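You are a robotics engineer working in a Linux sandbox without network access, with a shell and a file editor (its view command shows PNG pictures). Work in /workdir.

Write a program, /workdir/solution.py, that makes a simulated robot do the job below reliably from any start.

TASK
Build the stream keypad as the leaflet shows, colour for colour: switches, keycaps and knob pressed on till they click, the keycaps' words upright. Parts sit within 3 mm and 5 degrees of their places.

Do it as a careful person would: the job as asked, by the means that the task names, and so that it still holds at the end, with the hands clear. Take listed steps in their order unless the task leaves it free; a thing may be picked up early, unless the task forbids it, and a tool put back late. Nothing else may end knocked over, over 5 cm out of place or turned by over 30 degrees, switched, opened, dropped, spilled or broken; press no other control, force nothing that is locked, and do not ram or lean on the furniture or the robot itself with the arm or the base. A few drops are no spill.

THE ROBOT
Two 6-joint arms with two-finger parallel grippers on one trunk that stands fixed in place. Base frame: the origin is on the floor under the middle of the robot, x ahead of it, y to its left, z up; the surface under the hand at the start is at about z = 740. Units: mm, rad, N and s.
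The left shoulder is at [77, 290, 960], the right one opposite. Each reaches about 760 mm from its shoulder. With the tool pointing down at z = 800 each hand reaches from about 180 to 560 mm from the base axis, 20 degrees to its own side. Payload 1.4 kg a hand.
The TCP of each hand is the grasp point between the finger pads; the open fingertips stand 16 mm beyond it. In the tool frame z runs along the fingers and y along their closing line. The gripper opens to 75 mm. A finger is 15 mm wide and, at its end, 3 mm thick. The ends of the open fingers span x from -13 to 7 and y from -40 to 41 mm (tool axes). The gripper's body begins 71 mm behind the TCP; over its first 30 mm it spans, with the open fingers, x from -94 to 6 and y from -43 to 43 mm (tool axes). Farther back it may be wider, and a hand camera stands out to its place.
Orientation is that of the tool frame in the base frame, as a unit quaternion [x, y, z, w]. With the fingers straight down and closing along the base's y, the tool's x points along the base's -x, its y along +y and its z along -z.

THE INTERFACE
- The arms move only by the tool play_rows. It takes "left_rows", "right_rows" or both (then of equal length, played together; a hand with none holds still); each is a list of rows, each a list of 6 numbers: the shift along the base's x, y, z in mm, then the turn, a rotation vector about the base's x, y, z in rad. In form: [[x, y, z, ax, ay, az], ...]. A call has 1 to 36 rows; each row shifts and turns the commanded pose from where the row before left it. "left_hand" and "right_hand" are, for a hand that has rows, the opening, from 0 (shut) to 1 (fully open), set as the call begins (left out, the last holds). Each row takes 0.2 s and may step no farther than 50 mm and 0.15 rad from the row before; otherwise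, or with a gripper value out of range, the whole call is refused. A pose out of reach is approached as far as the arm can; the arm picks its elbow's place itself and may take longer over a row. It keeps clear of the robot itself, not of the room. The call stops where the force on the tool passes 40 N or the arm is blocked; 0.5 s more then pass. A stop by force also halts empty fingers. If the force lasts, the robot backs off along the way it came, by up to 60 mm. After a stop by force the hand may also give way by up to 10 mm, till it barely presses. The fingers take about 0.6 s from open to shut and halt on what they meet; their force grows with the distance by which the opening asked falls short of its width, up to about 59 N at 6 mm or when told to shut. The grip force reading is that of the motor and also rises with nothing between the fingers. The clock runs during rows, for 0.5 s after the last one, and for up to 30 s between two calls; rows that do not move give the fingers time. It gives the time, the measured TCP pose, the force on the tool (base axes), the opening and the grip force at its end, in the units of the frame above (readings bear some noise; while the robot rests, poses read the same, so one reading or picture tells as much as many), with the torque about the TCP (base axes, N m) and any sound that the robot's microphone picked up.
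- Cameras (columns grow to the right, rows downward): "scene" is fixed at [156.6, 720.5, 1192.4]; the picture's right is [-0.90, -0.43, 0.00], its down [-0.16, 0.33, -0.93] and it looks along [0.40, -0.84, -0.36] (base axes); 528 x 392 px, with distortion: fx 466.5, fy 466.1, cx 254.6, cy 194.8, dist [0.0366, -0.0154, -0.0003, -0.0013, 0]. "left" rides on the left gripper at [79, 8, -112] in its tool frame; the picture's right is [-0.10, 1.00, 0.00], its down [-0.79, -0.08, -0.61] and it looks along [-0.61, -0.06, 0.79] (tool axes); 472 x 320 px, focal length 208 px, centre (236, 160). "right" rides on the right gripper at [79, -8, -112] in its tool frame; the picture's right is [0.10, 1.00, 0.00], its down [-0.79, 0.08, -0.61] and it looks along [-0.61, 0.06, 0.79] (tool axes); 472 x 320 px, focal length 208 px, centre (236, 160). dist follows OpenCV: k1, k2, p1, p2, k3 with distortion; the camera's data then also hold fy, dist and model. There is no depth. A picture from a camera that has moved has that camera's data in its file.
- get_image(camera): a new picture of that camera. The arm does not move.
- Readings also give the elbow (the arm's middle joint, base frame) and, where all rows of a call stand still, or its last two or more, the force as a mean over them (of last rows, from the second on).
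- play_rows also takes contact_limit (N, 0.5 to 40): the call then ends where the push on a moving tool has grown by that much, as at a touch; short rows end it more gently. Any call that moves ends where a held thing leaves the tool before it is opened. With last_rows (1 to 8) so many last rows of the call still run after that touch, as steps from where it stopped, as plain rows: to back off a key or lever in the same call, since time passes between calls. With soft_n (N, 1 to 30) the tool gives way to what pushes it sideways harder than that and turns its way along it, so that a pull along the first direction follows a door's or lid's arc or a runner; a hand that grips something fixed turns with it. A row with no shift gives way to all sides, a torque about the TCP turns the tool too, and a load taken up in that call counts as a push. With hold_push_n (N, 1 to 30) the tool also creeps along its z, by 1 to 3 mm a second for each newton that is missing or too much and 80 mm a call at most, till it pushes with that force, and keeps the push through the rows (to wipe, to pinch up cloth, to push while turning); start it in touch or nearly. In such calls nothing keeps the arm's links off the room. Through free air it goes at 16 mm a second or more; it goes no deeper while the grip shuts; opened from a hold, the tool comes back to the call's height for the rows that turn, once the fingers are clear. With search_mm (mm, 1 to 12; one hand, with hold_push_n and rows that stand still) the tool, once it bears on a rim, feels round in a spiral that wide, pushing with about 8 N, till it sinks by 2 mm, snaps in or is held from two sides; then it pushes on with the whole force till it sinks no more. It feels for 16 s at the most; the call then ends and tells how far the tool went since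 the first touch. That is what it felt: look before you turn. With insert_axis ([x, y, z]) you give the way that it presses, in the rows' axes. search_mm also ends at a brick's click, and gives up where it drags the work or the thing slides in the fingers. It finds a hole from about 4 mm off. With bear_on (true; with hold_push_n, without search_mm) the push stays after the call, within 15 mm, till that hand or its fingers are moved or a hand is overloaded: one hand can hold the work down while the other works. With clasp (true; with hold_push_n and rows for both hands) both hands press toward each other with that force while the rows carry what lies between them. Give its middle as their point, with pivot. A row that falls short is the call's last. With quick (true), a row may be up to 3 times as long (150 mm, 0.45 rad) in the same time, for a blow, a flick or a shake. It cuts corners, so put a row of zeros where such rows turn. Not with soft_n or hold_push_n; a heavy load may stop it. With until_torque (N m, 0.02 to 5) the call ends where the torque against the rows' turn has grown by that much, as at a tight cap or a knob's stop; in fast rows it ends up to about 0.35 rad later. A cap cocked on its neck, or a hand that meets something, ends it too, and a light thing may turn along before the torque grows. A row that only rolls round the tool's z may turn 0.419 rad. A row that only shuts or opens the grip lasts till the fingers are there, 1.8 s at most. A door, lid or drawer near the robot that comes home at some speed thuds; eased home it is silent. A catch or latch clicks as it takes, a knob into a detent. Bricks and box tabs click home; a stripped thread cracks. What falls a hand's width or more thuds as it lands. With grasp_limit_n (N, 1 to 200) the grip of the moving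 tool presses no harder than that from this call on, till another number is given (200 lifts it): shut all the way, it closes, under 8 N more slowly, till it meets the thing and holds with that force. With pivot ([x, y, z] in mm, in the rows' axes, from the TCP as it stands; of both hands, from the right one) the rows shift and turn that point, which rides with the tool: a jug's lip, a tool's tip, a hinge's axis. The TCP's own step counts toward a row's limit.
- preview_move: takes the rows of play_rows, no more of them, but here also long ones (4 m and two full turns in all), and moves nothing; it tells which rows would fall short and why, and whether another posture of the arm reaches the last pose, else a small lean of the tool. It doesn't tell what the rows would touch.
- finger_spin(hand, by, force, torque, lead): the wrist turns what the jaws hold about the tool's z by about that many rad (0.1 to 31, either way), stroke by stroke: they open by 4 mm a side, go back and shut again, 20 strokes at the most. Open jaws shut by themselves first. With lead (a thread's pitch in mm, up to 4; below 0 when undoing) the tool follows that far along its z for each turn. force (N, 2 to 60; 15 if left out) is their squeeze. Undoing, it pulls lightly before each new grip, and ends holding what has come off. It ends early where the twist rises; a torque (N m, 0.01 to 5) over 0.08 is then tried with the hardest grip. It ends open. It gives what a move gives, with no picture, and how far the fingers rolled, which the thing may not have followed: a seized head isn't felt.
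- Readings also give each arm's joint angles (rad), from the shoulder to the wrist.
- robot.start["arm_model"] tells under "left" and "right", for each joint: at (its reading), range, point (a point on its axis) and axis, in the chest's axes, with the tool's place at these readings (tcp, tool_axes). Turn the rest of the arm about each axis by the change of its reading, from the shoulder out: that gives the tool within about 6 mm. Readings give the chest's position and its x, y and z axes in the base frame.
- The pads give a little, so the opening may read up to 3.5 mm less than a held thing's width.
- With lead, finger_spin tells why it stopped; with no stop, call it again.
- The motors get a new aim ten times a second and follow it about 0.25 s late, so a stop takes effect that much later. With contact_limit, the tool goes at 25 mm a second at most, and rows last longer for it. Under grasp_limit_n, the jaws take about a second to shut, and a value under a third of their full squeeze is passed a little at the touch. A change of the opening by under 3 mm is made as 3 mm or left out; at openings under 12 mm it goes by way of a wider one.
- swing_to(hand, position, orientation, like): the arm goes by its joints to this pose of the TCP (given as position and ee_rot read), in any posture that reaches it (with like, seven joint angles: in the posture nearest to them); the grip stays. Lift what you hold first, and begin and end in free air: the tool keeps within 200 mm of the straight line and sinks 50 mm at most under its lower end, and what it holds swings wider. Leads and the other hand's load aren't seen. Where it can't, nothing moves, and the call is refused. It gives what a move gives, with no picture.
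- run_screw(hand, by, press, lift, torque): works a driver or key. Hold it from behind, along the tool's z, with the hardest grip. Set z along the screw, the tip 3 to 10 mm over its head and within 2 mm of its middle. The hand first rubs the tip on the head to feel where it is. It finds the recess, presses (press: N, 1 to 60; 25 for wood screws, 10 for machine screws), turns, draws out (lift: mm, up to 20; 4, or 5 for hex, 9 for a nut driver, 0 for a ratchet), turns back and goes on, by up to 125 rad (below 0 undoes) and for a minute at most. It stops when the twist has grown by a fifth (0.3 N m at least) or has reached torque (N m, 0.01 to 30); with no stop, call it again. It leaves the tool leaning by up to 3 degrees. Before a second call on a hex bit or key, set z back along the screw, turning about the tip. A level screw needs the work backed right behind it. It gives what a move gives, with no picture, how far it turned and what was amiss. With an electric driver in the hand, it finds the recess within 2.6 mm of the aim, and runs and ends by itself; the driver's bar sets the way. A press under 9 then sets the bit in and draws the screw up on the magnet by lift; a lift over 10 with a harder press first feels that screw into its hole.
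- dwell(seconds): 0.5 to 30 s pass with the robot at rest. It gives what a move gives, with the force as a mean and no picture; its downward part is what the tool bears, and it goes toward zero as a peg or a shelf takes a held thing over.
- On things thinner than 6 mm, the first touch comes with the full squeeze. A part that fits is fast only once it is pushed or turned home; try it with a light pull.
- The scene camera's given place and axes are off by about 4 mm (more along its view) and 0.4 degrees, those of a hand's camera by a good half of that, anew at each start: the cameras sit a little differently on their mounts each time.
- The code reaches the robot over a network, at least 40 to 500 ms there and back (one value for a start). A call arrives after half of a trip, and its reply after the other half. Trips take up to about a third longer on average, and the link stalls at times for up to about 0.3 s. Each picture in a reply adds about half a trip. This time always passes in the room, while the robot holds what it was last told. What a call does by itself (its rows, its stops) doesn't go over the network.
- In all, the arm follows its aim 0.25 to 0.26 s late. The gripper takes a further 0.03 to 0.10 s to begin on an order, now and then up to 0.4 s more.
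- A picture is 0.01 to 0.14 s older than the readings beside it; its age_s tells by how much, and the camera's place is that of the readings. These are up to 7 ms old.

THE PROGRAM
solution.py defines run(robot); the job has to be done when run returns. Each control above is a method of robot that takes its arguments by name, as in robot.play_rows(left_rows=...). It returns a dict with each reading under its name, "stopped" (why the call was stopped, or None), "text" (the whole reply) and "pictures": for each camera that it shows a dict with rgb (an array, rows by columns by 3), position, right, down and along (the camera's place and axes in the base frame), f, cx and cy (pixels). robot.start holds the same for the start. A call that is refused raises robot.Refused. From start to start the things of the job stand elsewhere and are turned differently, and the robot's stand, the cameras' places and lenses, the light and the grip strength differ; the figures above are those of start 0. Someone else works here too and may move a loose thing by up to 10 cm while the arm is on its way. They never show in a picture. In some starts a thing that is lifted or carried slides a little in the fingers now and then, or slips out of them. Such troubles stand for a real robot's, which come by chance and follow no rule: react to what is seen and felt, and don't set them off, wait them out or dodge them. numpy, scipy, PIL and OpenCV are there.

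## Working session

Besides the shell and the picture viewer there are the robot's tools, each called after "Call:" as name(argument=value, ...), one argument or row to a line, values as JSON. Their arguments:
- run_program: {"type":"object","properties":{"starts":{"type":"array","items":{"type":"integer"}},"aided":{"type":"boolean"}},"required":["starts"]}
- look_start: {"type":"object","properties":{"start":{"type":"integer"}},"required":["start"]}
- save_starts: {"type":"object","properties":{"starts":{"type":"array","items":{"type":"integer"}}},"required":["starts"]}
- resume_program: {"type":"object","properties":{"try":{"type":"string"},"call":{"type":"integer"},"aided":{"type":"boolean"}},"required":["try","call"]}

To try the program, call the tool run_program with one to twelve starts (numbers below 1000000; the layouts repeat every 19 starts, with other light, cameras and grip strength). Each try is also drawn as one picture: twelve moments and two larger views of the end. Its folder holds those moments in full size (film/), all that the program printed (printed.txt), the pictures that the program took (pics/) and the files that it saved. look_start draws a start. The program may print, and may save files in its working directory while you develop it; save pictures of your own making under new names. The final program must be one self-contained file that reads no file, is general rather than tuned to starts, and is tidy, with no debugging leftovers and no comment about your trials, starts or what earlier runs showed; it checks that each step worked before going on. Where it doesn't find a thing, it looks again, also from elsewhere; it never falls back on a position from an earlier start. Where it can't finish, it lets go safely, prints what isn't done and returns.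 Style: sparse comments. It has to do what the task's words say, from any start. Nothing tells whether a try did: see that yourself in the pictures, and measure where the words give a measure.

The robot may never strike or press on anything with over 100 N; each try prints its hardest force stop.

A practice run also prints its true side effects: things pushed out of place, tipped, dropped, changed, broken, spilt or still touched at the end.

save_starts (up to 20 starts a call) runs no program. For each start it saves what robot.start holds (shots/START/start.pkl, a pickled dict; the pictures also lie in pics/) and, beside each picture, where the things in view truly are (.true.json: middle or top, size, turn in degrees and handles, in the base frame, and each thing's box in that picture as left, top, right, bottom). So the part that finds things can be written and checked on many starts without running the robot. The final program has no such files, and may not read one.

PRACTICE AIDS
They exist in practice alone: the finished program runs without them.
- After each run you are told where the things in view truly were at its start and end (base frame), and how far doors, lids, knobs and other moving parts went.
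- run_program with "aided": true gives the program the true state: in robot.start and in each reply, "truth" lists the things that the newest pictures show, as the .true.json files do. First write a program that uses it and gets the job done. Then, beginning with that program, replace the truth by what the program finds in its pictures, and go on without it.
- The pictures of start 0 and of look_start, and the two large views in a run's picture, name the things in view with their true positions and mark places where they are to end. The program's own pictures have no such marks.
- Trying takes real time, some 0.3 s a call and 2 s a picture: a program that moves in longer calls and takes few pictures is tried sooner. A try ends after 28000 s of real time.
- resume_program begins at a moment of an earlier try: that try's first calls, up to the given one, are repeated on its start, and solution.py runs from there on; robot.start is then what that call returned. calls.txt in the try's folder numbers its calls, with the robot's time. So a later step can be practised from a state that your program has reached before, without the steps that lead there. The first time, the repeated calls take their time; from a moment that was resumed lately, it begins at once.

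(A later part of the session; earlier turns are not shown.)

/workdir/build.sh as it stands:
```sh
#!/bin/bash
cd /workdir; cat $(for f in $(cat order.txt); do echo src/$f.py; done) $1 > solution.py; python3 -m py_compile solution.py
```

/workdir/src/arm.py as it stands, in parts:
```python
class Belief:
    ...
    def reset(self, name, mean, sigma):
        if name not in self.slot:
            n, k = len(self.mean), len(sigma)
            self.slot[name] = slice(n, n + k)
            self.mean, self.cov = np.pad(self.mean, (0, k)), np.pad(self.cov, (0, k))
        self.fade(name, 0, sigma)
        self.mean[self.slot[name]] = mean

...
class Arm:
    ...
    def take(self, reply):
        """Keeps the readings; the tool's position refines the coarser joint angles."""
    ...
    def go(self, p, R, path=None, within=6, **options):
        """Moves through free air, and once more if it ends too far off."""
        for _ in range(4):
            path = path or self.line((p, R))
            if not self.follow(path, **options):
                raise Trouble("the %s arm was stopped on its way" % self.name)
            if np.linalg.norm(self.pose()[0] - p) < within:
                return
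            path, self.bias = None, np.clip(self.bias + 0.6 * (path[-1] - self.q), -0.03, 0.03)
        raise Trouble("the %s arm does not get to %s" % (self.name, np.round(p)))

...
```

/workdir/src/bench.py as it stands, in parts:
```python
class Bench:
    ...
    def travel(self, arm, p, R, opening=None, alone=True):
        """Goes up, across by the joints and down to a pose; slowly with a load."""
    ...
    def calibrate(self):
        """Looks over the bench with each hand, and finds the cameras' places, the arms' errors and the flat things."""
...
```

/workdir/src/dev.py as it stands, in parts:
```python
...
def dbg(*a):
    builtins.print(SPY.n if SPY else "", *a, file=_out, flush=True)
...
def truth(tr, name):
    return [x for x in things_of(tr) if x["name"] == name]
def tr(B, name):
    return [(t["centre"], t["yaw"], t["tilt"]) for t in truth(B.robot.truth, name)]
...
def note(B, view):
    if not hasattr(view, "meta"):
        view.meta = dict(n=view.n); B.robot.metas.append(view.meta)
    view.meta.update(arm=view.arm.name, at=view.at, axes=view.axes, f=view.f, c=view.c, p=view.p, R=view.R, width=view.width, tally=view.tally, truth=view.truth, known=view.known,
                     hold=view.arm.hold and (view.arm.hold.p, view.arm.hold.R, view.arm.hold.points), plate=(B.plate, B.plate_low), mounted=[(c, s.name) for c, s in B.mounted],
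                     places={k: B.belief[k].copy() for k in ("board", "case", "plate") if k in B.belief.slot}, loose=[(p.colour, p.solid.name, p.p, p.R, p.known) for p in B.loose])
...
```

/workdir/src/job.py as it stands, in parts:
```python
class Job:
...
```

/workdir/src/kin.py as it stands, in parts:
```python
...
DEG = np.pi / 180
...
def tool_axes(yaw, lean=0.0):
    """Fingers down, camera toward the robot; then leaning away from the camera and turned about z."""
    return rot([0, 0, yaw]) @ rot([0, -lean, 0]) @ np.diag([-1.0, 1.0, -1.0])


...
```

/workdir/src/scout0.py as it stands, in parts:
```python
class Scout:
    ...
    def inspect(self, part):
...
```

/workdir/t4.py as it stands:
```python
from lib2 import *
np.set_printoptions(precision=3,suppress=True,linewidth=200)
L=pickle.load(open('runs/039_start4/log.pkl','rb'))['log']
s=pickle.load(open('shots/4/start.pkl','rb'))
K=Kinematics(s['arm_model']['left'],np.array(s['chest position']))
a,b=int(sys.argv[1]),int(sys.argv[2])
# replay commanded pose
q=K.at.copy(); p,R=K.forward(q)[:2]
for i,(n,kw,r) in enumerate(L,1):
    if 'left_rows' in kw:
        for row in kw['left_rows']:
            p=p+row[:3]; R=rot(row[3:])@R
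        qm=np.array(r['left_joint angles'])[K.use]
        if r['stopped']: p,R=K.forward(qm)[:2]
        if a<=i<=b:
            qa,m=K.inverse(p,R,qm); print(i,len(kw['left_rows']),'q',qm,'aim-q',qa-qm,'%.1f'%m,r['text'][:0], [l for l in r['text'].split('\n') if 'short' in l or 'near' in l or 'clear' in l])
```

```bash
cd /workdir && python3 t4.py 100 225 | cut -c1-120 | awk '$2==11 || $2==6 || $2==4'; sed -n 44,64p runs/039_start4/out.txt | cut -c1-170
```

```text
101 11 q [0.908 1.121 0.963 0.367 1.566 0.061] aim-q [-0.008  0.027  0.009 -0.014 -0.01  -0.013] 0.0  []
110 4 q [0.918 1.166 0.969 0.328 1.595 0.099] aim-q [-0.006  0.023  0.018 -0.026 -0.008 -0.01 ] 0.0  []
115 11 q [0.642 0.494 2.054 0.028 1.939 0.543] aim-q [-0.006  0.018  0.013 -0.016 -0.012 -0.014] 0.0  []
117 11 q [0.642 0.51  2.063 0.007 1.934 0.536] aim-q [-0.006  0.019  0.008 -0.012 -0.01  -0.01 ] 0.0  []
119 11 q [0.644 0.51  2.058 0.019 1.936 0.538] aim-q [-0.007  0.021  0.013 -0.022 -0.01  -0.01 ] 0.0  []
121 11 q [0.642 0.515 2.059 0.01  1.936 0.541] aim-q [-0.005  0.018  0.014 -0.018 -0.009 -0.01 ] 0.0  []
123 11 q [ 0.644  0.529  2.066 -0.005  1.937  0.543] aim-q [-0.006  0.024  0.014 -0.031 -0.01  -0.013] 0.0  []
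124 6 q [ 0.644  0.536  2.079 -0.023  1.929  0.538] aim-q [-0.006  0.048  0.023  0.046 -0.025 -0.008] 0.0  []
126 6 q [ 0.651  0.534  2.082 -0.03   1.936  0.541] aim-q [ 0.007  0.031  0.033  0.044 -0.011  0.013] 0.0  []
127 6 q [ 0.653  0.536  2.089 -0.035  1.937  0.539] aim-q [ 0.005  0.064  0.05   0.12  -0.04   0.015] 0.0  []
128 6 q [ 0.653  0.536  2.098 -0.031  1.939  0.539] aim-q [ 0.005  0.099  0.065  0.185 -0.069  0.016] 0.0  []
129 4 q [ 0.651  0.534  2.091 -0.044  1.941  0.543] aim-q [0. 0. 0. 0. 0. 0.] 0.0  []
131 6 q [ 0.654  0.532  2.091 -0.045  1.946  0.541] aim-q [ 0.004  0.012  0.009  0.019 -0.007  0.013] 0.0  []
132 4 q [ 0.654  0.534  2.091 -0.042  1.951  0.543] aim-q [ 0.004  0.01   0.009  0.016 -0.012  0.011] 0.0  []
135 11 q [ 0.433  0.424  2.538 -0.45   2.046  0.525] aim-q [-0.    -0.01  -0.003 -0.026  0.01   0.   ] 0.0  []
144 11 q [0.332 0.349 2.253 0.305 1.6   0.258] aim-q [-0.003 -0.009  0.    -0.012 -0.019  0.014] 0.0  []
146 11 q [0.335 0.358 2.274 0.265 1.6   0.248] aim-q [-0.005 -0.005 -0.004 -0.007 -0.02   0.015] 0.0  []
148 11 q [0.335 0.419 2.286 0.195 1.6   0.248] aim-q [-0.005 -0.009  0.002 -0.013 -0.02   0.014] 0.0  []
149 4 q [0.333 0.421 2.286 0.195 1.597 0.243] aim-q [-0.003 -0.011  0.002 -0.013 -0.017  0.019] 0.0  []
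154 11 q [0.588 0.726 1.506 0.714 1.676 0.595] aim-q [-0.005  0.007  0.    -0.024 -0.01   0.01 ] 0.0  []
156 11 q [0.588 0.74  1.515 0.686 1.681 0.593] aim-q [-0.006  0.007 -0.002 -0.021 -0.009  0.012] 0.0  []
158 11 q [0.586 0.747 1.503 0.695 1.681 0.592] aim-q [-0.005  0.002  0.007 -0.031 -0.008  0.012] 0.0  []
160 11 q [0.588 0.756 1.515 0.668 1.682 0.595] aim-q [-0.007  0.005  0.012 -0.037 -0.008  0.008] 0.0  []
161 6 q [0.588 0.757 1.517 0.665 1.682 0.593] aim-q [-0.007  0.036  0.029 -0.02  -0.009  0.011] 0.0  []
163 4 q [0.588 0.756 1.517 0.663 1.681 0.592] aim-q [-0.007  0.005  0.01  -0.032 -0.007  0.011] 0.0  []
165 11 q [0.585 0.747 1.534 0.66  1.686 0.588] aim-q [-0.006  0.014 -0.003 -0.03  -0.011  0.013] 0.0  []
166 6 q [0.585 0.747 1.534 0.66  1.684 0.588] aim-q [-0.006  0.046  0.016 -0.017 -0.01   0.013] 0.0  []
168 4 q [0.585 0.747 1.534 0.66  1.684 0.588] aim-q [-0.006  0.014 -0.003 -0.03  -0.009  0.013] 0.0  []
170 11 q [0.586 0.754 1.531 0.651 1.682 0.592] aim-q [-0.006  0.013 -0.01  -0.018 -0.008  0.011] 0.0  []
171 6 q [0.586 0.761 1.531 0.649 1.682 0.592] aim-q [-0.006  0.038  0.009 -0.001 -0.009  0.011] 0.0  []
173 6 q [0.592 0.759 1.531 0.649 1.684 0.592] aim-q [0.006 0.038 0.006 0.007 0.009 0.014] 0.0  []
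174 6 q [0.592 0.763 1.531 0.649 1.686 0.59 ] aim-q [0.006 0.071 0.029 0.022 0.004 0.017] 0.0  []
175 6 q [0.593 0.768 1.525 0.658 1.688 0.59 ] aim-q [ 0.004  0.103  0.056  0.028 -0.     0.017] 0.0  []
176 4 q [0.593 0.782 1.525 0.663 1.688 0.588] aim-q [ 0.005  0.126  0.077  0.033 -0.003  0.02 ] 0.0  []
177 4 q [0.592 0.764 1.518 0.661 1.686 0.592] aim-q [0. 0. 0. 0. 0. 0.] 0.0  []
178 6 q [0.593 0.764 1.518 0.661 1.686 0.595] aim-q [ 0.004  0.01   0.007 -0.015  0.007  0.011] 0.0  []
179 4 q [0.593 0.768 1.518 0.66  1.686 0.597] aim-q [ 0.004  0.006  0.007 -0.014  0.007  0.009] 0.0  []
188 11 q [ 0.778  0.41   2.166  0.3    1.429 -0.367] aim-q [-0.023  0.002 -0.017  0.018 -0.039 -0.017] 0.0  []
190 11 q [ 0.768  0.433  2.154  0.311  1.414 -0.386] aim-q [-0.024  0.    -0.012  0.012 -0.041 -0.013] 0.0  []
192 11 q [ 0.764  0.428  2.162  0.311  1.403 -0.398] aim-q [-0.025  0.004 -0.021  0.021 -0.042 -0.017] 0.0  []
194 11 q [ 0.761  0.485  2.168  0.253  1.4   -0.405] aim-q [-0.024  0.002 -0.017  0.019 -0.043 -0.012] 0.0  []
195 4 q [ 0.759  0.489  2.168  0.253  1.398 -0.405] aim-q [-0.022 -0.002 -0.017  0.019 -0.041 -0.012] 0.0  []
200 11 q [0.614 0.791 1.396 0.773 1.669 0.623] aim-q [-0.008  0.007 -0.002 -0.011 -0.01  -0.007] 0.0  []
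202 11 q [0.623 0.803 1.403 0.749 1.684 0.621] aim-q [-0.007  0.004  0.004 -0.019 -0.01  -0.004] 0.0  []
204 11 q [0.628 0.801 1.405 0.74  1.691 0.627] aim-q [-0.008  0.003  0.009 -0.023 -0.009 -0.007] 0.0  []
206 11 q [0.632 0.799 1.41  0.733 1.698 0.63 ] aim-q [-0.011  0.004  0.009 -0.022 -0.013 -0.009] 0.0  []
208 11 q [0.627 0.806 1.428 0.71  1.693 0.623] aim-q [-0.006  0.009  0.005 -0.026 -0.009 -0.003] 0.0  []
209 6 q [0.628 0.806 1.429 0.71  1.695 0.621] aim-q [-0.007  0.043  0.022 -0.012 -0.013 -0.001] 0.0  []
211 4 q [0.627 0.806 1.428 0.71  1.693 0.623] aim-q [-0.006  0.009  0.005 -0.026 -0.009 -0.003] 0.0  []
213 11 q [0.632 0.81  1.421 0.716 1.698 0.627] aim-q [-0.01   0.011  0.004 -0.029 -0.012 -0.008] 0.0  []
214 6 q [0.63  0.819 1.424 0.702 1.696 0.625] aim-q [-0.008  0.035  0.021 -0.002 -0.012 -0.005] 0.0  []
216 6 q [0.635 0.817 1.426 0.7   1.696 0.627] aim-q [ 0.001  0.028  0.027 -0.008 -0.015  0.011] 0.0  []
217 6 q [0.635 0.819 1.428 0.7   1.696 0.627] aim-q [ 0.001  0.065  0.047  0.009 -0.018  0.012] 0.0  []
218 6 q [0.635 0.822 1.431 0.698 1.698 0.627] aim-q [ 0.001  0.1    0.066  0.025 -0.022  0.012] 0.0  []
219 6 q [0.635 0.817 1.429 0.696 1.696 0.627] aim-q [ 0.001  0.006  0.011 -0.013 -0.014  0.012] 0.0  []
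220 4 q [0.635 0.815 1.431 0.693 1.696 0.63 ] aim-q [ 0.001  0.008  0.009 -0.01  -0.014  0.009] 0.0  []
108   hover 18 [ 0.5 -0.2  0.1] [0.7 0.4 1.7]
109   at part [-0.2 -0.5  0.1] [-0.6 -0.2  2.1]
110   gripped 14.2 [-0.8 -0.1  1.7]
111   track [-0.4  0.4  0. ] -0.1 cost 142 {'board': (141, 106), 'case': (16, 0)}
111   hold [ 8.2 -0.1 19.7] planned [ 8.2 -0.  20.4] turn [ 0.2 -0.3 -0.1] {'board': (141, 106), 'case': (16, 0)}
116   hover 12 [ 1.8 -0.4  1.8] [-0.4  0.   1.9]
118   hover 6 [ 0.6 -0.1  1.2] [-0.8 -0.3  2. ]
120   hover 6 [ 0.1 -0.2  1.3] [ 0.  -0.3  1.6]
122   hover 6 [ 0.5  0.3 -0.4] [-1.2 -0.5  2.2]
123   landed [-0.5 -1.2  4.5] [-2.7 -0.2  5.3]
125   touch [0. 0.] [-0.4 -2.6  0.6] [-1.  -0.6  8.5] 14.2 {'board': (319, 224), 'case': (175, 150)} TRUE du 0 dv -1 h 0 yaw -1 tilt 0
126   press 6 [ 0.2 -2.9  1. ] [ 0.3 -0.4  8.7] 14.2 
127   press 13 [-1.  -4.  -0.6] [ 0.1 -0.6 14.3] 14.2 
128   press 20 [-3.8 -7.6 -3.6] [ 0.8  0.2 18.3] 14.2 
129 STOP left stopped in row 4 (left hand): the arm was blocked (hand on something outside); the commanded pose is now the measured one [-1.5 -0.5  5.1]
129   press 27 [-0.6 -2.2  0.8] [-1.5 -0.5  5.1] 14.2 
130 STOP left stopped in row 8 (left hand): the arm was blocked (hand on something outside); the commanded pose is now the measured one [-1.4  0.4  6.1]
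130   press 34 [-0.5 -2.8  0.4] [-1.4  0.4  6.1] 14.2 pop
134 NO CLICK red switch popsnap TRUE du 2 dv 0 h 0 yaw 0 tilt 0
134 CKPT redswitch 134 cpu 11
140 plan yellow switch cost 0.3 left direct opening 25.3 hold [ 2.  -0.  22.9] tool z [ 0.3 -0.  -1. ] yaw -5
```

```bash
cd /workdir && cat > x2.py <<'E'
def main(robot):
    J = Job(robot); B = J.bench
    def fb(view):
        T = truth(robot.start["truth"], "keypad work board") or truth(robot.truth, "keypad work board")
        t = T[0]; yaw = t["yaw"] * DEG
        B.belief.reset("board", [*t["centre"][:2], yaw if yaw < 0 else yaw - np.pi], [30, 30, 0.1])
    B.find_board = fb
    views = B.calibrate()
    dbg([v.tally for v in views], B.belief["board"], B.belief["case"], B.belief["plate"], tr(B, "keypad case"))
    J.scout.note(views)
    for part in sorted(B.loose, key=lambda p: -p.p[1]):
        try:
            J.scout.inspect(part)
        except Trouble as e:
            dbg("TROUBLE", e)
    arm = [a for a in B.arms if not a.parked][0]
    B.travel(arm, np.array([380, arm.side * 100, 880.]), tool_axes(0.2, 0.2))
    np.set_printoptions(precision=4)
    dbg("before", arm.aim - arm.q)
    p, R = arm.sent
    r = robot.swing_to(hand=arm.name, position=p.tolist(), orientation=Rotation.from_matrix(R).as_quat().tolist(), like=arm.reply[arm.name + "_joint angles"])
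    arm.take(r); dbg("after", arm.aim - arm.q, r["text"][:20], r["text"].split("\n")[-1])
    B.travel(arm, np.array([360, arm.side * 120, 890.]), tool_axes(0.2, 0.2)); B.travel(arm, np.array([380, arm.side * 100, 880.]), tool_axes(0.2, 0.2))
    dbg("again", arm.aim - arm.q)
E
sed -i 's/            if np.linalg.norm(self.pose()\[0\] - p) < within:/            if np.linalg.norm(self.pose()[0] - p) < within + 4 * k:/; s/        for _ in range(4):\n            path = path or/XX/' src/arm.py
python3 - <<'E'
s=open('/workdir/src/arm.py').read()
s=s.replace("""        for _ in range(4):
            path = path or""","""        for k in range(4):
            path = path or""")
open('/workdir/src/arm.py','w').write(s)
E
./build.sh x2.py
```

```text
(no output)
```

Call:
run_program(
  starts=[0,1,2,3,5,6,7,8,9,10,11,12],
  aided=true,
)

```text
start 0: the program ran to its end; ended at 178 s after 90 calls; force stops 0; side effects: none; picture: runs/040_start0/film.png
truly, at the start (base frame, mm): keypad case middle [627.0, -20.0, 766.0], turned -90.0 degrees; switch plate middle [717.0, -20.0, 759.0], turned -90.0 degrees; keypad switch middle [530.0, -266.0, 757.0], turned -91.0 degrees; stream keycap middle [416.0, 138.0, 745.0], turned 162.0 degrees; keypad switch middle [377.0, 92.0, 748.0], turned 156.0 degrees; stream keycap middle [450.0, -149.0, 745.0], turned -4.0 degrees; keypad switch middle [447.0, 61.0, 747.0], turned 177.0 degrees; stream keycap middle [383.0, -72.0, 745.0], turned 47.0 degrees; keypad switch middle [475.0, -227.0, 757.0], turned 63.0 degrees; stream keycap middle [419.0, -207.0, 745.0], turned -124.0 degrees; keypad switch middle [494.0, -17.0, 757.0], turned -85.0 degrees; stream keycap middle [457.0, 214.0, 752.0], turned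 47.0 degrees; keypad switch middle [418.0, 1.0, 748.0], turned -61.0 degrees; stream keycap middle [536.0, 167.0, 754.0], turned -118.0 degrees; volume knob middle [367.0, -153.0, 748.0], turned -178.0 degrees; keypad work board middle [622.0, -20.0, 748.0], turned -90.0 degrees
truly, at the end (base frame, mm): keypad case middle [627.0, -20.0, 766.0], turned -90.0 degrees; switch plate middle [717.0, -20.0, 759.0], turned -90.0 degrees; keypad switch middle [530.0, -266.0, 757.0], turned -91.0 degrees; stream keycap middle [416.0, 138.0, 745.0], turned 162.0 degrees; keypad switch middle [377.0, 92.0, 748.0], turned 156.0 degrees; stream keycap middle [450.0, -149.0, 745.0], turned -4.0 degrees; keypad switch middle [447.0, 61.0, 747.0], turned 177.0 degrees; stream keycap middle [383.0, -72.0, 745.0], turned 47.0 degrees; keypad switch middle [475.0, -227.0, 757.0], turned 63.0 degrees; stream keycap middle [419.0, -207.0, 745.0], turned -124.0 degrees; keypad switch middle [494.0, -17.0, 757.0], turned -85.0 degrees; stream keycap middle [457.0, 214.0, 752.0], turned 47.0 degrees; keypad switch middle [418.0, 1.0, 748.0], turned -61.0 degrees; stream keycap middle [536.0, 167.0, 754.0], turned -118.0 degrees; volume knob middle [367.0, -153.0, 748.0], turned -178.0 degrees; keypad work board middle [622.0, -20.0, 748.0], turned -90.0 degrees

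start 1: the program ran to its end; ended at 178 s after 85 calls; force stops 0; side effects: none; picture: runs/040_start1/film.png
truly, at the start (base frame, mm): keypad case middle [627.0, 130.0, 766.0], turned -90.0 degrees; switch plate middle [717.0, 130.0, 759.0], turned -90.0 degrees; keypad switch middle [407.0, -125.0, 748.0], turned 157.0 degrees; stream keycap middle [448.0, 156.0, 745.0], turned 67.0 degrees; keypad switch middle [511.0, 223.0, 757.0], turned 87.0 degrees; stream keycap middle [490.0, -68.0, 754.0], turned 164.0 degrees; keypad switch middle [317.0, 199.0, 748.0], turned -114.0 degrees; stream keycap middle [394.0, 115.0, 745.0], turned -150.0 degrees; keypad switch middle [453.0, -101.0, 748.0], turned -5.0 degrees; stream keycap middle [648.0, -102.0, 754.0], turned 26.0 degrees; keypad switch middle [376.0, 246.0, 748.0], turned -74.0 degrees; stream keycap middle [452.0, 328.0, 745.0], turned 86.0 degrees; keypad switch middle [488.0, 328.0, 757.0], turned -126.0 degrees; stream keycap middle [426.0, 279.0, 745.0], turned 97.0 degrees; volume knob middle [396.0, 29.0, 748.0], turned -132.0 degrees; keypad work board middle [622.0, 130.0, 748.0], turned -90.0 degrees
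truly, at the end (base frame, mm): keypad case middle [627.0, 130.0, 766.0], turned -90.0 degrees; switch plate middle [717.0, 130.0, 759.0], turned -90.0 degrees; keypad switch middle [407.0, -125.0, 748.0], turned 157.0 degrees; stream keycap middle [448.0, 156.0, 745.0], turned 67.0 degrees; keypad switch middle [511.0, 223.0, 757.0], turned 87.0 degrees; stream keycap middle [490.0, -68.0, 754.0], turned 164.0 degrees; keypad switch middle [317.0, 199.0, 748.0], turned -114.0 degrees; stream keycap middle [394.0, 115.0, 745.0], turned -150.0 degrees; keypad switch middle [453.0, -101.0, 748.0], turned -5.0 degrees; stream keycap middle [648.0, -102.0, 754.0], turned 26.0 degrees; keypad switch middle [376.0, 246.0, 748.0], turned -74.0 degrees; stream keycap middle [452.0, 328.0, 745.0], turned 86.0 degrees; keypad switch middle [488.0, 328.0, 757.0], turned -126.0 degrees; stream keycap middle [426.0, 279.0, 745.0], turned 97.0 degrees; volume knob middle [396.0, 29.0, 748.0], turned -132.0 degrees; keypad work board middle [622.0, 130.0, 748.0], turned -90.0 degrees

start 2: the program ran to its end; ended at 175 s after 86 calls; force stops 0; side effects: none; picture: runs/040_start2/film.png
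truly, at the start (base frame, mm): keypad case middle [627.0, 80.0, 766.0], turned -90.0 degrees; switch plate middle [717.0, 80.0, 759.0], turned -90.0 degrees; keypad switch middle [596.0, -167.0, 757.0], turned 50.0 degrees; stream keycap middle [428.0, 200.0, 745.0], turned -163.0 degrees; keypad switch middle [358.0, 62.0, 748.0], turned -147.0 degrees; stream keycap middle [418.0, -156.0, 745.0], turned -62.0 degrees; keypad switch middle [548.0, 308.0, 757.0], turned -30.0 degrees; stream keycap middle [550.0, 269.0, 754.0], turned 46.0 degrees; keypad switch middle [610.0, -124.0, 757.0], turned -152.0 degrees; stream keycap middle [608.0, -71.0, 754.0], turned -9.0 degrees; keypad switch middle [516.0, 78.0, 757.0], turned 0.0 degrees; stream keycap middle [489.0, 268.0, 754.0], turned -26.0 degrees; keypad switch middle [434.0, 39.0, 748.0], turned -45.0 degrees; stream keycap middle [453.0, 108.0, 751.0], turned -119.0 degrees; volume knob middle [492.0, -145.0, 757.0], turned 112.0 degrees; keypad work board middle [622.0, 80.0, 748.0], turned -90.0 degrees
truly, at the end (base frame, mm): keypad case middle [627.0, 80.0, 766.0], turned -90.0 degrees; switch plate middle [717.0, 80.0, 759.0], turned -90.0 degrees; keypad switch middle [596.0, -167.0, 757.0], turned 50.0 degrees; stream keycap middle [428.0, 200.0, 745.0], turned -163.0 degrees; keypad switch middle [358.0, 62.0, 748.0], turned -147.0 degrees; stream keycap middle [418.0, -156.0, 745.0], turned -62.0 degrees; keypad switch middle [548.0, 308.0, 757.0], turned -30.0 degrees; stream keycap middle [550.0, 269.0, 754.0], turned 46.0 degrees; keypad switch middle [610.0, -124.0, 757.0], turned -152.0 degrees; stream keycap middle [608.0, -71.0, 754.0], turned -9.0 degrees; keypad switch middle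 [516.0, 78.0, 757.0], turned 0.0 degrees; stream keycap middle [489.0, 268.0, 754.0], turned -26.0 degrees; keypad switch middle [434.0, 39.0, 748.0], turned -45.0 degrees; stream keycap middle [420.0, 159.0, 745.0], turned -157.0 degrees; volume knob middle [492.0, -145.0, 757.0], turned 112.0 degrees; keypad work board middle [622.0, 80.0, 748.0], turned -90.0 degrees

start 3: the program ran to its end; ended at 197 s after 86 calls; force stops 0; side effects: none; picture: runs/040_start3/film.png
truly, at the start (base frame, mm): keypad case middle [577.0, 30.0, 766.0], turned -90.0 degrees; switch plate middle [667.0, 30.0, 759.0], turned -90.0 degrees; keypad switch middle [449.0, -189.0, 757.0], turned -40.0 degrees; stream keycap middle [338.0, 19.0, 745.0], turned -34.0 degrees; keypad switch middle [526.0, 215.0, 757.0], turned -27.0 degrees; stream keycap middle [335.0, -84.0, 745.0], turned 81.0 degrees; keypad switch middle [325.0, 204.0, 748.0], turned -95.0 degrees; stream keycap middle [376.0, 193.0, 745.0], turned 90.0 degrees; keypad switch middle [530.0, -225.0, 757.0], turned -14.0 degrees; stream keycap middle [375.0, -59.0, 745.0], turned -87.0 degrees; keypad switch middle [353.0, 143.0, 748.0], turned -120.0 degrees; stream keycap middle [377.0, 30.0, 745.0], turned -85.0 degrees; keypad switch middle [474.0, 216.0, 757.0], turned 165.0 degrees; stream keycap middle [366.0, 78.0, 745.0], turned -177.0 degrees; volume knob middle [313.0, -38.0, 748.0], turned 165.0 degrees; keypad work board middle [572.0, 30.0, 748.0], turned -90.0 degrees
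truly, at the end (base frame, mm): keypad case middle [577.0, 30.0, 766.0], turned -90.0 degrees; switch plate middle [667.0, 30.0, 759.0], turned -90.0 degrees; keypad switch middle [449.0, -189.0, 757.0], turned -40.0 degrees; stream keycap middle [338.0, 19.0, 745.0], turned -34.0 degrees; keypad switch middle [526.0, 215.0, 757.0], turned -27.0 degrees; stream keycap middle [335.0, -84.0, 745.0], turned 81.0 degrees; keypad switch middle [325.0, 204.0, 748.0], turned -95.0 degrees; stream keycap middle [376.0, 193.0, 745.0], turned 90.0 degrees; keypad switch middle [530.0, -225.0, 757.0], turned -14.0 degrees; stream keycap middle [375.0, -59.0, 745.0], turned -87.0 degrees; keypad switch middle [353.0, 143.0, 748.0], turned -120.0 degrees; stream keycap middle [377.0, 30.0, 745.0], turned -85.0 degrees; keypad switch middle [474.0, 216.0, 757.0], turned 165.0 degrees; stream keycap middle [366.0, 78.0, 745.0], turned -177.0 degrees; volume knob middle [313.0, -38.0, 748.0], turned 165.0 degrees; keypad work board middle [572.0, 30.0, 748.0], turned -90.0 degrees

start 5: the program ran to its end; ended at 188 s after 86 calls; force stops 0; side effects: none; picture: runs/040_start5/film.png
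truly, at the start (base frame, mm): keypad case middle [583.0, -19.0, 766.0], turned -89.0 degrees; switch plate middle [673.0, -17.0, 759.0], turned -89.0 degrees; keypad switch middle [469.0, -224.0, 757.0], turned -1.0 degrees; stream keycap middle [496.0, 71.0, 754.0], turned 156.0 degrees; keypad switch middle [344.0, -20.0, 748.0], turned 152.0 degrees; stream keycap middle [338.0, -128.0, 745.0], turned -86.0 degrees; keypad switch middle [496.0, -48.0, 757.0], turned -82.0 degrees; stream keycap middle [334.0, -72.0, 745.0], turned 38.0 degrees; keypad switch middle [425.0, -228.0, 757.0], turned 49.0 degrees; stream keycap middle [376.0, -154.0, 745.0], turned 25.0 degrees; keypad switch middle [343.0, 60.0, 748.0], turned -71.0 degrees; stream keycap middle [383.0, 48.0, 745.0], turned 53.0 degrees; keypad switch middle [305.0, 119.0, 748.0], turned 45.0 degrees; stream keycap middle [526.0, 192.0, 754.0], turned -7.0 degrees; volume knob middle [360.0, -222.0, 748.0], turned 77.0 degrees; keypad work board middle [578.0, -19.0, 748.0], turned -89.0 degrees
truly, at the end (base frame, mm): keypad case middle [583.0, -19.0, 766.0], turned -89.0 degrees; switch plate middle [673.0, -17.0, 759.0], turned -89.0 degrees; keypad switch middle [469.0, -224.0, 757.0], turned -1.0 degrees; stream keycap middle [496.0, 71.0, 754.0], turned 156.0 degrees; keypad switch middle [344.0, -20.0, 748.0], turned 152.0 degrees; stream keycap middle [338.0, -128.0, 745.0], turned -86.0 degrees; keypad switch middle [496.0, -48.0, 757.0], turned -82.0 degrees; stream keycap middle [334.0, -72.0, 745.0], turned 38.0 degrees; keypad switch middle [425.0, -228.0, 757.0], turned 49.0 degrees; stream keycap middle [376.0, -154.0, 745.0], turned 25.0 degrees; keypad switch middle [343.0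, 60.0, 748.0], turned -71.0 degrees; stream keycap middle [383.0, 48.0, 745.0], turned 53.0 degrees; keypad switch middle [305.0, 119.0, 748.0], turned 45.0 degrees; stream keycap middle [526.0, 192.0, 754.0], turned -7.0 degrees; volume knob middle [360.0, -222.0, 748.0], turned 77.0 degrees; keypad work board middle [578.0, -19.0, 748.0], turned -89.0 degrees

start 6: the program ran to its end; ended at 193 s after 88 calls; force stops 0; side effects: none; picture: runs/040_start6/film.png
truly, at the start (base frame, mm): keypad case middle [627.0, -70.0, 766.0], turned -90.0 degrees; switch plate middle [717.0, -70.0, 759.0], turned -90.0 degrees; keypad switch middle [492.0, -316.0, 757.0], turned -30.0 degrees; stream keycap middle [540.0, 164.0, 754.0], turned -49.0 degrees; keypad switch middle [517.0, 111.0, 757.0], turned -19.0 degrees; stream keycap middle [601.0, -280.0, 754.0], turned -57.0 degrees; keypad switch middle [507.0, 19.0, 757.0], turned -126.0 degrees; stream keycap middle [480.0, 163.0, 754.0], turned -2.0 degrees; keypad switch middle [467.0, -257.0, 757.0], turned 156.0 degrees; stream keycap middle [369.0, -217.0, 745.0], turned -97.0 degrees; keypad switch middle [449.0, 90.0, 748.0], turned -9.0 degrees; stream keycap middle [400.0, -76.0, 745.0], turned -2.0 degrees; keypad switch middle [429.0, 49.0, 748.0], turned -131.0 degrees; stream keycap middle [406.0, -26.0, 745.0], turned 17.0 degrees; volume knob middle [543.0, -297.0, 757.0], turned -95.0 degrees; teal t-shirt middle [652.0, 370.0, 751.0], its own corners (two of the hem, then the upper outer ends) [[495.0, 324.0, 749.0], [495.0, 416.0, 750.0], [597.0, 470.0, 750.0], [597.0, 269.0, 750.0]], the middle of its top edge [469.0, 370.0, 742.0], 28% lying open
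truly, at the end (base frame, mm): keypad case middle [627.0, -70.0, 766.0], turned -90.0 degrees; switch plate middle [717.0, -70.0, 759.0], turned -90.0 degrees; keypad switch middle [492.0, -316.0, 757.0], turned -30.0 degrees; stream keycap middle [540.0, 164.0, 754.0], turned -49.0 degrees; keypad switch middle [517.0, 111.0, 757.0], turned -19.0 degrees; stream keycap middle [601.0, -280.0, 754.0], turned -57.0 degrees; keypad switch middle [507.0, 19.0, 757.0], turned -126.0 degrees; stream keycap middle [480.0, 163.0, 754.0], turned -2.0 degrees; keypad switch middle [467.0, -257.0, 757.0], turned 156.0 degrees; stream keycap middle [369.0, -217.0, 745.0], turned -97.0 degrees; keypad switch middle [449.0, 90.0, 748.0], turned -9.0 degrees; stream keycap middle [400.0, -76.0, 745.0], turned -2.0 degrees; keypad switch middle [429.0, 49.0, 748.0], turned -131.0 degrees; stream keycap middle [406.0, -26.0, 745.0], turned 17.0 degrees; volume knob middle [543.0, -297.0, 757.0], turned -95.0 degrees; keypad work board middle [622.0, -70.0, 748.0], turned -90.0 degrees

start 7: the program ran to its end; ended at 211 s after 87 calls; force stops 0; side effects: none; picture: runs/040_start7/film.png
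truly, at the start (base frame, mm): keypad case middle [633.0, 43.0, 766.0], turned -89.0 degrees; switch plate middle [723.0, 44.0, 759.0], turned -89.0 degrees; keypad switch middle [507.0, -49.0, 757.0], turned 115.0 degrees; stream keycap middle [548.0, 262.0, 754.0], turned -68.0 degrees; keypad switch middle [416.0, 188.0, 748.0], turned -89.0 degrees; stream keycap middle [609.0, -165.0, 754.0], turned 139.0 degrees; keypad switch middle [546.0, 15.0, 757.0], turned -82.0 degrees; stream keycap middle [389.0, -20.0, 745.0], turned 64.0 degrees; keypad switch middle [550.0, -268.0, 747.0], turned -108.0 degrees; stream keycap middle [525.0, -213.0, 754.0], turned 26.0 degrees; keypad switch middle [415.0, 151.0, 748.0], turned -120.0 degrees; stream keycap middle [435.0, 0.0, 745.0], turned 142.0 degrees; keypad switch middle [449.0, 184.0, 747.0], turned -159.0 degrees; stream keycap middle [585.0, 249.0, 754.0], turned 116.0 degrees; volume knob middle [425.0, -71.0, 748.0], turned -70.0 degrees; keypad work board middle [628.0, 43.0, 748.0], turned -89.0 degrees
truly, at the end (base frame, mm): keypad case middle [633.0, 43.0, 766.0], turned -89.0 degrees; switch plate middle [723.0, 44.0, 759.0], turned -89.0 degrees; keypad switch middle [507.0, -49.0, 757.0], turned 115.0 degrees; stream keycap middle [548.0, 262.0, 754.0], turned -68.0 degrees; keypad switch middle [416.0, 188.0, 748.0], turned -89.0 degrees; stream keycap middle [609.0, -165.0, 754.0], turned 139.0 degrees; keypad switch middle [546.0, 15.0, 757.0], turned -82.0 degrees; stream keycap middle [389.0, -20.0, 745.0], turned 64.0 degrees; keypad switch middle [550.0, -268.0, 747.0], turned -108.0 degrees; stream keycap middle [525.0, -213.0, 754.0], turned 26.0 degrees; keypad switch middle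 [415.0, 151.0, 748.0], turned -120.0 degrees; stream keycap middle [435.0, 0.0, 745.0], turned 142.0 degrees; keypad switch middle [449.0, 184.0, 747.0], turned -159.0 degrees; stream keycap middle [585.0, 249.0, 754.0], turned 116.0 degrees; volume knob middle [425.0, -71.0, 748.0], turned -70.0 degrees; keypad work board middle [628.0, 43.0, 748.0], turned -89.0 degrees

start 8: the program ran to its end; ended at 180 s after 89 calls; force stops 0; side effects: none; picture: runs/040_start8/film.png
truly, at the start (base frame, mm): keypad case middle [577.0, 80.0, 766.0], turned -90.0 degrees; switch plate middle [667.0, 80.0, 759.0], turned -90.0 degrees; keypad switch middle [366.0, -28.0, 748.0], turned -5.0 degrees; stream keycap middle [379.0, 314.0, 745.0], turned -25.0 degrees; keypad switch middle [311.0, 145.0, 748.0], turned 63.0 degrees; stream keycap middle [456.0, -143.0, 754.0], turned -47.0 degrees; keypad switch middle [444.0, 314.0, 757.0], turned -24.0 degrees; stream keycap middle [424.0, 275.0, 754.0], turned -94.0 degrees; keypad switch middle [370.0, 8.0, 748.0], turned 91.0 degrees; stream keycap middle [473.0, -100.0, 754.0], turned 128.0 degrees; keypad switch middle [386.0, 172.0, 748.0], turned 103.0 degrees; stream keycap middle [380.0, 224.0, 745.0], turned 108.0 degrees; keypad switch middle [494.0, 297.0, 757.0], turned 91.0 degrees; stream keycap middle [381.0, 61.0, 745.0], turned -93.0 degrees; volume knob middle [517.0, -143.0, 757.0], turned 134.0 degrees; keypad work board middle [572.0, 80.0, 748.0], turned -90.0 degrees
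truly, at the end (base frame, mm): keypad case middle [577.0, 80.0, 766.0], turned -90.0 degrees; switch plate middle [667.0, 80.0, 759.0], turned -90.0 degrees; keypad switch middle [366.0, -28.0, 748.0], turned -5.0 degrees; stream keycap middle [379.0, 314.0, 745.0], turned -25.0 degrees; keypad switch middle [311.0, 145.0, 748.0], turned 63.0 degrees; stream keycap middle [456.0, -143.0, 754.0], turned -47.0 degrees; keypad switch middle [444.0, 314.0, 757.0], turned -24.0 degrees; stream keycap middle [424.0, 275.0, 754.0], turned -94.0 degrees; keypad switch middle [370.0, 8.0, 748.0], turned 91.0 degrees; stream keycap middle [473.0, -100.0, 754.0], turned 128.0 degrees; keypad switch middle [386.0, 172.0, 748.0], turned 103.0 degrees; stream keycap middle [380.0, 224.0, 745.0], turned 108.0 degrees; keypad switch middle [553.0, 250.0, 757.0], turned 85.0 degrees; stream keycap middle [381.0, 61.0, 745.0], turned -93.0 degrees; volume knob middle [517.0, -143.0, 757.0], turned 134.0 degrees; keypad work board middle [572.0, 80.0, 748.0], turned -90.0 degrees

start 9: the program ran to its end; ended at 157 s after 81 calls; force stops 0; side effects: none; picture: runs/040_start9/film.png
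truly, at the start (base frame, mm): keypad case middle [527.0, -20.0, 766.0], turned -90.0 degrees; switch plate middle [617.0, -20.0, 759.0], turned -90.0 degrees; keypad switch middle [298.0, -121.0, 748.0], turned -124.0 degrees; stream keycap middle [254.0, 47.0, 745.0], turned 107.0 degrees; keypad switch middle [380.0, 75.0, 757.0], turned 12.0 degrees; stream keycap middle [482.0, -247.0, 754.0], turned -8.0 degrees; keypad switch middle [439.0, -48.0, 757.0], turned -83.0 degrees; stream keycap middle [325.0, 174.0, 745.0], turned -173.0 degrees; keypad switch middle [289.0, -193.0, 748.0], turned 47.0 degrees; stream keycap middle [524.0, -280.0, 754.0], turned -4.0 degrees; keypad switch middle [397.0, 210.0, 757.0], turned -32.0 degrees; stream keycap middle [295.0, -9.0, 745.0], turned -11.0 degrees; keypad switch middle [318.0, 91.0, 748.0], turned -27.0 degrees; stream keycap middle [422.0, 161.0, 754.0], turned 127.0 degrees; volume knob middle [515.0, -188.0, 757.0], turned -19.0 degrees; keypad work board middle [522.0, -20.0, 748.0], turned -90.0 degrees
truly, at the end (base frame, mm): keypad case middle [527.0, -20.0, 766.0], turned -90.0 degrees; switch plate middle [617.0, -20.0, 759.0], turned -90.0 degrees; keypad switch middle [298.0, -121.0, 748.0], turned -124.0 degrees; stream keycap middle [254.0, 47.0, 745.0], turned 107.0 degrees; keypad switch middle [380.0, 75.0, 757.0], turned 12.0 degrees; stream keycap middle [482.0, -247.0, 754.0], turned -8.0 degrees; keypad switch middle [439.0, -48.0, 757.0], turned -83.0 degrees; stream keycap middle [325.0, 174.0, 745.0], turned -173.0 degrees; keypad switch middle [289.0, -193.0, 748.0], turned 47.0 degrees; stream keycap middle [524.0, -280.0, 754.0], turned -4.0 degrees; keypad switch middle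 [397.0, 210.0, 757.0], turned -32.0 degrees; stream keycap middle [295.0, -9.0, 745.0], turned -11.0 degrees; keypad switch middle [318.0, 91.0, 748.0], turned -27.0 degrees; stream keycap middle [422.0, 161.0, 754.0], turned 127.0 degrees; volume knob middle [515.0, -188.0, 757.0], turned -19.0 degrees; keypad work board middle [522.0, -20.0, 748.0], turned -90.0 degrees

start 10: the program ran to its end; ended at 178 s after 86 calls; force stops 0; side effects: none; picture: runs/040_start10/film.png
truly, at the start (base frame, mm): keypad case middle [527.0, 130.0, 766.0], turned -90.0 degrees; switch plate middle [617.0, 130.0, 759.0], turned -90.0 degrees; keypad switch middle [372.0, -46.0, 757.0], turned -3.0 degrees; stream keycap middle [348.0, 318.0, 745.0], turned -26.0 degrees; keypad switch middle [443.0, 341.0, 757.0], turned -33.0 degrees; stream keycap middle [279.0, 21.0, 745.0], turned -119.0 degrees; keypad switch middle [400.0, 356.0, 757.0], turned -42.0 degrees; stream keycap middle [391.0, 130.0, 754.0], turned 92.0 degrees; keypad switch middle [504.0, -98.0, 757.0], turned 84.0 degrees; stream keycap middle [447.0, -150.0, 752.0], turned 146.0 degrees; keypad switch middle [296.0, 122.0, 748.0], turned 132.0 degrees; stream keycap middle [332.0, 205.0, 745.0], turned 83.0 degrees; keypad switch middle [298.0, 177.0, 748.0], turned 94.0 degrees; stream keycap middle [222.0, 164.0, 745.0], turned 104.0 degrees; volume knob middle [456.0, -86.0, 757.0], turned -63.0 degrees; keypad work board middle [522.0, 130.0, 748.0], turned -90.0 degrees
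truly, at the end (base frame, mm): keypad case middle [527.0, 130.0, 766.0], turned -90.0 degrees; switch plate middle [617.0, 130.0, 759.0], turned -90.0 degrees; keypad switch middle [372.0, -46.0, 757.0], turned -3.0 degrees; keypad switch middle [443.0, 341.0, 757.0], turned -33.0 degrees; stream keycap middle [279.0, 21.0, 745.0], turned -119.0 degrees; keypad switch middle [400.0, 356.0, 757.0], turned -42.0 degrees; stream keycap middle [391.0, 130.0, 754.0], turned 92.0 degrees; keypad switch middle [504.0, -98.0, 757.0], turned 84.0 degrees; stream keycap middle [447.0, -150.0, 752.0], turned 146.0 degrees; volume knob middle [456.0, -86.0, 757.0], turned -63.0 degrees; keypad work board middle [522.0, 130.0, 748.0], turned -90.0 degrees; keypad leaflet middle [796.0, 123.0, 873.0], turned -90.0 degrees

start 11: the program ran to its end; ended at 189 s after 85 calls; force stops 0; side effects: none; picture: runs/040_start11/film.png
truly, at the start (base frame, mm): keypad case middle [637.0, -21.0, 766.0], turned 89.0 degrees; switch plate middle [717.0, 30.0, 759.0], turned -90.0 degrees; keypad switch middle [515.0, -174.0, 757.0], turned -145.0 degrees; stream keycap middle [450.0, 42.0, 749.0], turned 10.0 degrees; keypad switch middle [539.0, 167.0, 757.0], turned -104.0 degrees; stream keycap middle [364.0, -74.0, 745.0], turned -43.0 degrees; keypad switch middle [360.0, 108.0, 748.0], turned 27.0 degrees; stream keycap middle [421.0, -22.0, 745.0], turned 20.0 degrees; keypad switch middle [626.0, -218.0, 757.0], turned 29.0 degrees; stream keycap middle [412.0, -142.0, 745.0], turned 33.0 degrees; keypad switch middle [405.0, 139.0, 748.0], turned 180.0 degrees; stream keycap middle [342.0, 155.0, 745.0], turned -141.0 degrees; keypad switch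 middle [562.0, 243.0, 757.0], turned -99.0 degrees; stream keycap middle [494.0, 237.0, 754.0], turned -170.0 degrees; volume knob middle [504.0, -218.0, 757.0], turned -58.0 degrees; keypad work board middle [622.0, 30.0, 748.0], turned -90.0 degrees
truly, at the end (base frame, mm): keypad case middle [637.0, -21.0, 766.0], turned 89.0 degrees; switch plate middle [717.0, 30.0, 759.0], turned -90.0 degrees; keypad switch middle [515.0, -174.0, 757.0], turned -145.0 degrees; stream keycap middle [450.0, 42.0, 749.0], turned 10.0 degrees; keypad switch middle [539.0, 167.0, 757.0], turned -104.0 degrees; stream keycap middle [364.0, -74.0, 745.0], turned -43.0 degrees; keypad switch middle [360.0, 108.0, 748.0], turned 27.0 degrees; stream keycap middle [421.0, -22.0, 745.0], turned 20.0 degrees; keypad switch middle [626.0, -218.0, 757.0], turned 29.0 degrees; stream keycap middle [412.0, -142.0, 745.0], turned 33.0 degrees; keypad switch middle [405.0, 139.0, 748.0], turned 180.0 degrees; stream keycap middle [342.0, 155.0, 745.0], turned -141.0 degrees; keypad switch middle [562.0, 243.0, 757.0], turned -99.0 degrees; stream keycap middle [494.0, 237.0, 754.0], turned -170.0 degrees; volume knob middle [504.0, -218.0, 757.0], turned -58.0 degrees; keypad work board middle [622.0, 30.0, 748.0], turned -90.0 degrees

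start 12: the program ran to its end; ended at 155 s after 78 calls; force stops 7, the hardest at 44 N; side effects: none; picture: runs/040_start12/film.png
truly, at the start (base frame, mm): keypad case middle [627.0, 30.0, 766.0], turned -90.0 degrees; switch plate middle [717.0, 30.0, 759.0], turned -90.0 degrees; keypad switch middle [556.0, -171.0, 757.0], turned -177.0 degrees; stream keycap middle [342.0, 111.0, 745.0], turned -135.0 degrees; keypad switch middle [485.0, 225.0, 757.0], turned -136.0 degrees; stream keycap middle [449.0, -84.0, 745.0], turned -130.0 degrees; keypad switch middle [544.0, 227.0, 757.0], turned -66.0 degrees; stream keycap middle [478.0, 264.0, 754.0], turned -134.0 degrees; keypad switch middle [618.0, -227.0, 757.0], turned 83.0 degrees; stream keycap middle [448.0, -192.0, 745.0], turned -98.0 degrees; keypad switch middle [402.0, 88.0, 748.0], turned 83.0 degrees; stream keycap middle [393.0, 184.0, 745.0], turned 131.0 degrees; keypad switch middle [450.0, 136.0, 748.0], turned 135.0 degrees; stream keycap middle [372.0, 25.0, 745.0], turned 68.0 degrees; volume knob middle [541.0, -221.0, 757.0], turned -58.0 degrees; keypad work board middle [622.0, 30.0, 748.0], turned -90.0 degrees
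truly, at the end (base frame, mm): keypad case middle [627.0, 30.0, 766.0], turned -90.0 degrees; switch plate middle [717.0, 30.0, 759.0], turned -90.0 degrees; keypad switch middle [556.0, -171.0, 757.0], turned -177.0 degrees; stream keycap middle [342.0, 111.0, 745.0], turned -135.0 degrees; keypad switch middle [485.0, 225.0, 757.0], turned -136.0 degrees; stream keycap middle [449.0, -84.0, 745.0], turned -130.0 degrees; keypad switch middle [544.0, 227.0, 757.0], turned -66.0 degrees; stream keycap middle [478.0, 264.0, 754.0], turned -134.0 degrees; keypad switch middle [618.0, -227.0, 757.0], turned 83.0 degrees; stream keycap middle [448.0, -192.0, 745.0], turned -98.0 degrees; keypad switch middle [402.0, 88.0, 748.0], turned 83.0 degrees; stream keycap middle [393.0, 184.0, 745.0], turned 131.0 degrees; keypad switch middle [450.0, 136.0, 748.0], turned 135.0 degrees; stream keycap middle [372.0, 25.0, 745.0], turned 68.0 degrees; volume knob middle [541.0, -221.0, 757.0], turned -58.0 degrees; keypad work board middle [622.0, 30.0, 748.0], turned -90.0 degrees
```

```bash
cd /workdir; for s in 0 1 2 3 5 6 7 8 9 10 11 12; do echo "== $s"; python3 - $s <<'E'
import sys,re
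t=open(f'/workdir/runs/040_start{sys.argv[1]}/out.txt').read().split('\n')
print(' '.join('%s/%s'%(b,a) for a,b in re.findall(r"'board': \((\d+), (\d+)\)",t[0])),'| case',' '.join('%s/%s'%(b,a) for a,b in re.findall(r"'case': \((\d+), (\d+)\)",t[0])), t[0].split('}]')[-1])
for l in t[1:6]:
    if sys.argv[1] in ('0','1') or 'TROUBLE' in l or 'Error' in l: print(l[:160])
E
done
```

```text
== 0
401/416 99/102 209/216 193/200 0/0 378/392 65/72 239/243 169/172 0/0 | case 159/163 0/0 92/101 154/167 0/0 139/142 0/0 40/42 118/137 0/0  [617.  -26.1  -1.6] [622.3 -26.2  -1.6] [713.3 -27.3  -1.6] [([627.0, -20.0, 766.0], -90.0, 0)]
87 before [ 0.0023  0.0235 -0.0206 -0.0058 -0.005   0.0124]
88 after [ 0.0022  0.0192 -0.0172 -0.0053 -0.003   0.0114] time: 174.6
left_pos chest axes: [[1.0, 0.0, 0.0], [0.0, 1.0, 0.0], [0.0, 0.0, 1.0]]
90 again [ 0.0056  0.0213 -0.0306  0.0182  0.0063  0.0125]

== 1
400/409 60/67 197/204 233/247 22/24 362/438 40/43 103/112 153/169 0/0 | case 209/217 0/0 106/125 165/167 0/0 142/178 0/0 10/16 4/14 0/0  [619.4 135.5  -1.6] [624.8 135.5  -1.6] [715.8 136.5  -1.5] [([627.0, 130.0, 766.0], -90.0, 0)]
82 before [ 0.0049 -0.0183 -0.0163  0.0085  0.0075  0.005 ]
83 after [ 0.0051 -0.0179 -0.0161  0.0084  0.0074  0.004 ] time: 175.3
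left_pos chest axes: [[1.0, 0.0, 0.0], [0.0, 1.0, 0.0], [0.0, 0.0, 1.0]]
85 again [ 0.0032  0.0199 -0.0241  0.0129  0.0076  0.0064]

== 2
377/399 86/92 207/211 228/248 5/5 388/421 53/56 135/143 168/181 0/0 | case 194/202 0/0 71/72 203/210 0/0 153/153 0/0 30/30 37/48 0/0  [622.1  79.7  -1.6] [627.4  79.3  -1.6] [718.8  79.4  -1.6] [([627.0, 80.0, 766.0], -90.0, 0)]
== 3
396/432 164/174 249/259 263/292 12/13 402/426 132/140 247/249 241/256 11/12 | case 175/217 0/0 87/116 124/137 0/0 189/208 0/0 140/158 53/66 0/0  [572.5  31.6  -1.6] [577.9  31.3  -1.6] [669.8  31.5  -1.6] [([577.0, 30.0, 766.0], -90.0, 0)]
== 5
414/433 127/134 247/259 259/280 23/23 407/424 118/126 255/260 213/219 12/12 | case 219/225 0/0 155/161 64/76 0/0 191/198 0/0 109/111 91/103 0/0  [573.8 -26.1  -1.6] [579.1 -26.3  -1.6] [670.  -25.9  -1.6] [([583.0, -19.0, 766.0], -89.0, 0)]
== 6
364/408 55/55 149/155 152/155 0/0 166/377 32/56 96/220 64/205 0/0 | case 30/126 0/0 10/32 26/91 0/0 125/192 0/0 10/33 70/186 0/0  [622.7 -62.8  -1.6] [638.6 -60.   -1.6] [740.  -53.1  -1.6] [([627.0, -70.0, 766.0], -90.0, 0)]
== 7
389/411 94/95 248/259 205/215 0/0 400/414 52/55 170/178 150/158 0/0 | case 174/215 0/0 62/82 190/226 0/0 138/146 0/0 57/57 70/78 0/0  [632.7  37.2  -1.6] [638.   36.7  -1.6] [729.3  36.6  -1.6] [([633.0, 43.0, 766.0], -89.0, 0)]
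== 8
400/423 191/211 264/268 307/326 34/34 401/412 123/126 203/212 268/283 17/22 | case 203/236 2/8 115/130 172/187 0/0 220/230 0/0 144/146 8/14 0/0  [586.4  74.8  -1.6] [591.7  74.5  -1.6] [683.2  73.9  -1.6] [([577.0, 80.0, 766.0], -90.0, 0)]
== 9
350/370 187/203 297/300 334/369 50/53 373/385 175/187 248/259 282/300 45/45 | case 221/236 29/32 163/172 17/23 0/0 216/230 0/0 179/184 39/50 0/0  [518.1 -33.1  -1.6] [523.3 -33.4  -1.6] [614.6 -35.2  -1.6] [([527.0, -20.0, 766.0], -90.0, 0)]
== 10
340/352 215/223 240/245 304/325 102/105 308/325 106/109 302/313 329/357 76/76 | case 226/236 61/62 160/173 174/179 0/0 212/236 90/109 54/55 32/35 0/0  [523.  138.4  -1.6] [528.1 138.2  -1.6] [619.2 140.2  -1.5] [([527.0, 130.0, 766.0], -90.0, 0)]
== 11
381/407 79/82 255/263 212/220 1/1 375/397 49/55 172/182 115/121 0/0 | case 105/143 0/0 37/56 74/119 0/0 154/162 0/0 15/15 111/137 0/0  [618.   16.2  -1.6] [632.4 -34.6   1.5] [714.8  13.3  -1.6] [([637.0, -21.0, 766.0], 89.0, 0)]
== 12
125/406 40/82 101/262 33/204 0/0 389/413 54/63 196/208 150/159 0/0 | case 72/176 0/0 16/35 70/202 0/0 10/128 0/0 0/7 8/88 0/0  [624.   15.4  -1.6] [652.1   4.5  -1.6] [766.9   5.8  -1.5] [([627.0, 30.0, 766.0], -90.0, 0)]
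24 TROUBLE the left arm was stopped on its way
30 TROUBLE the left arm was stopped on its way
```

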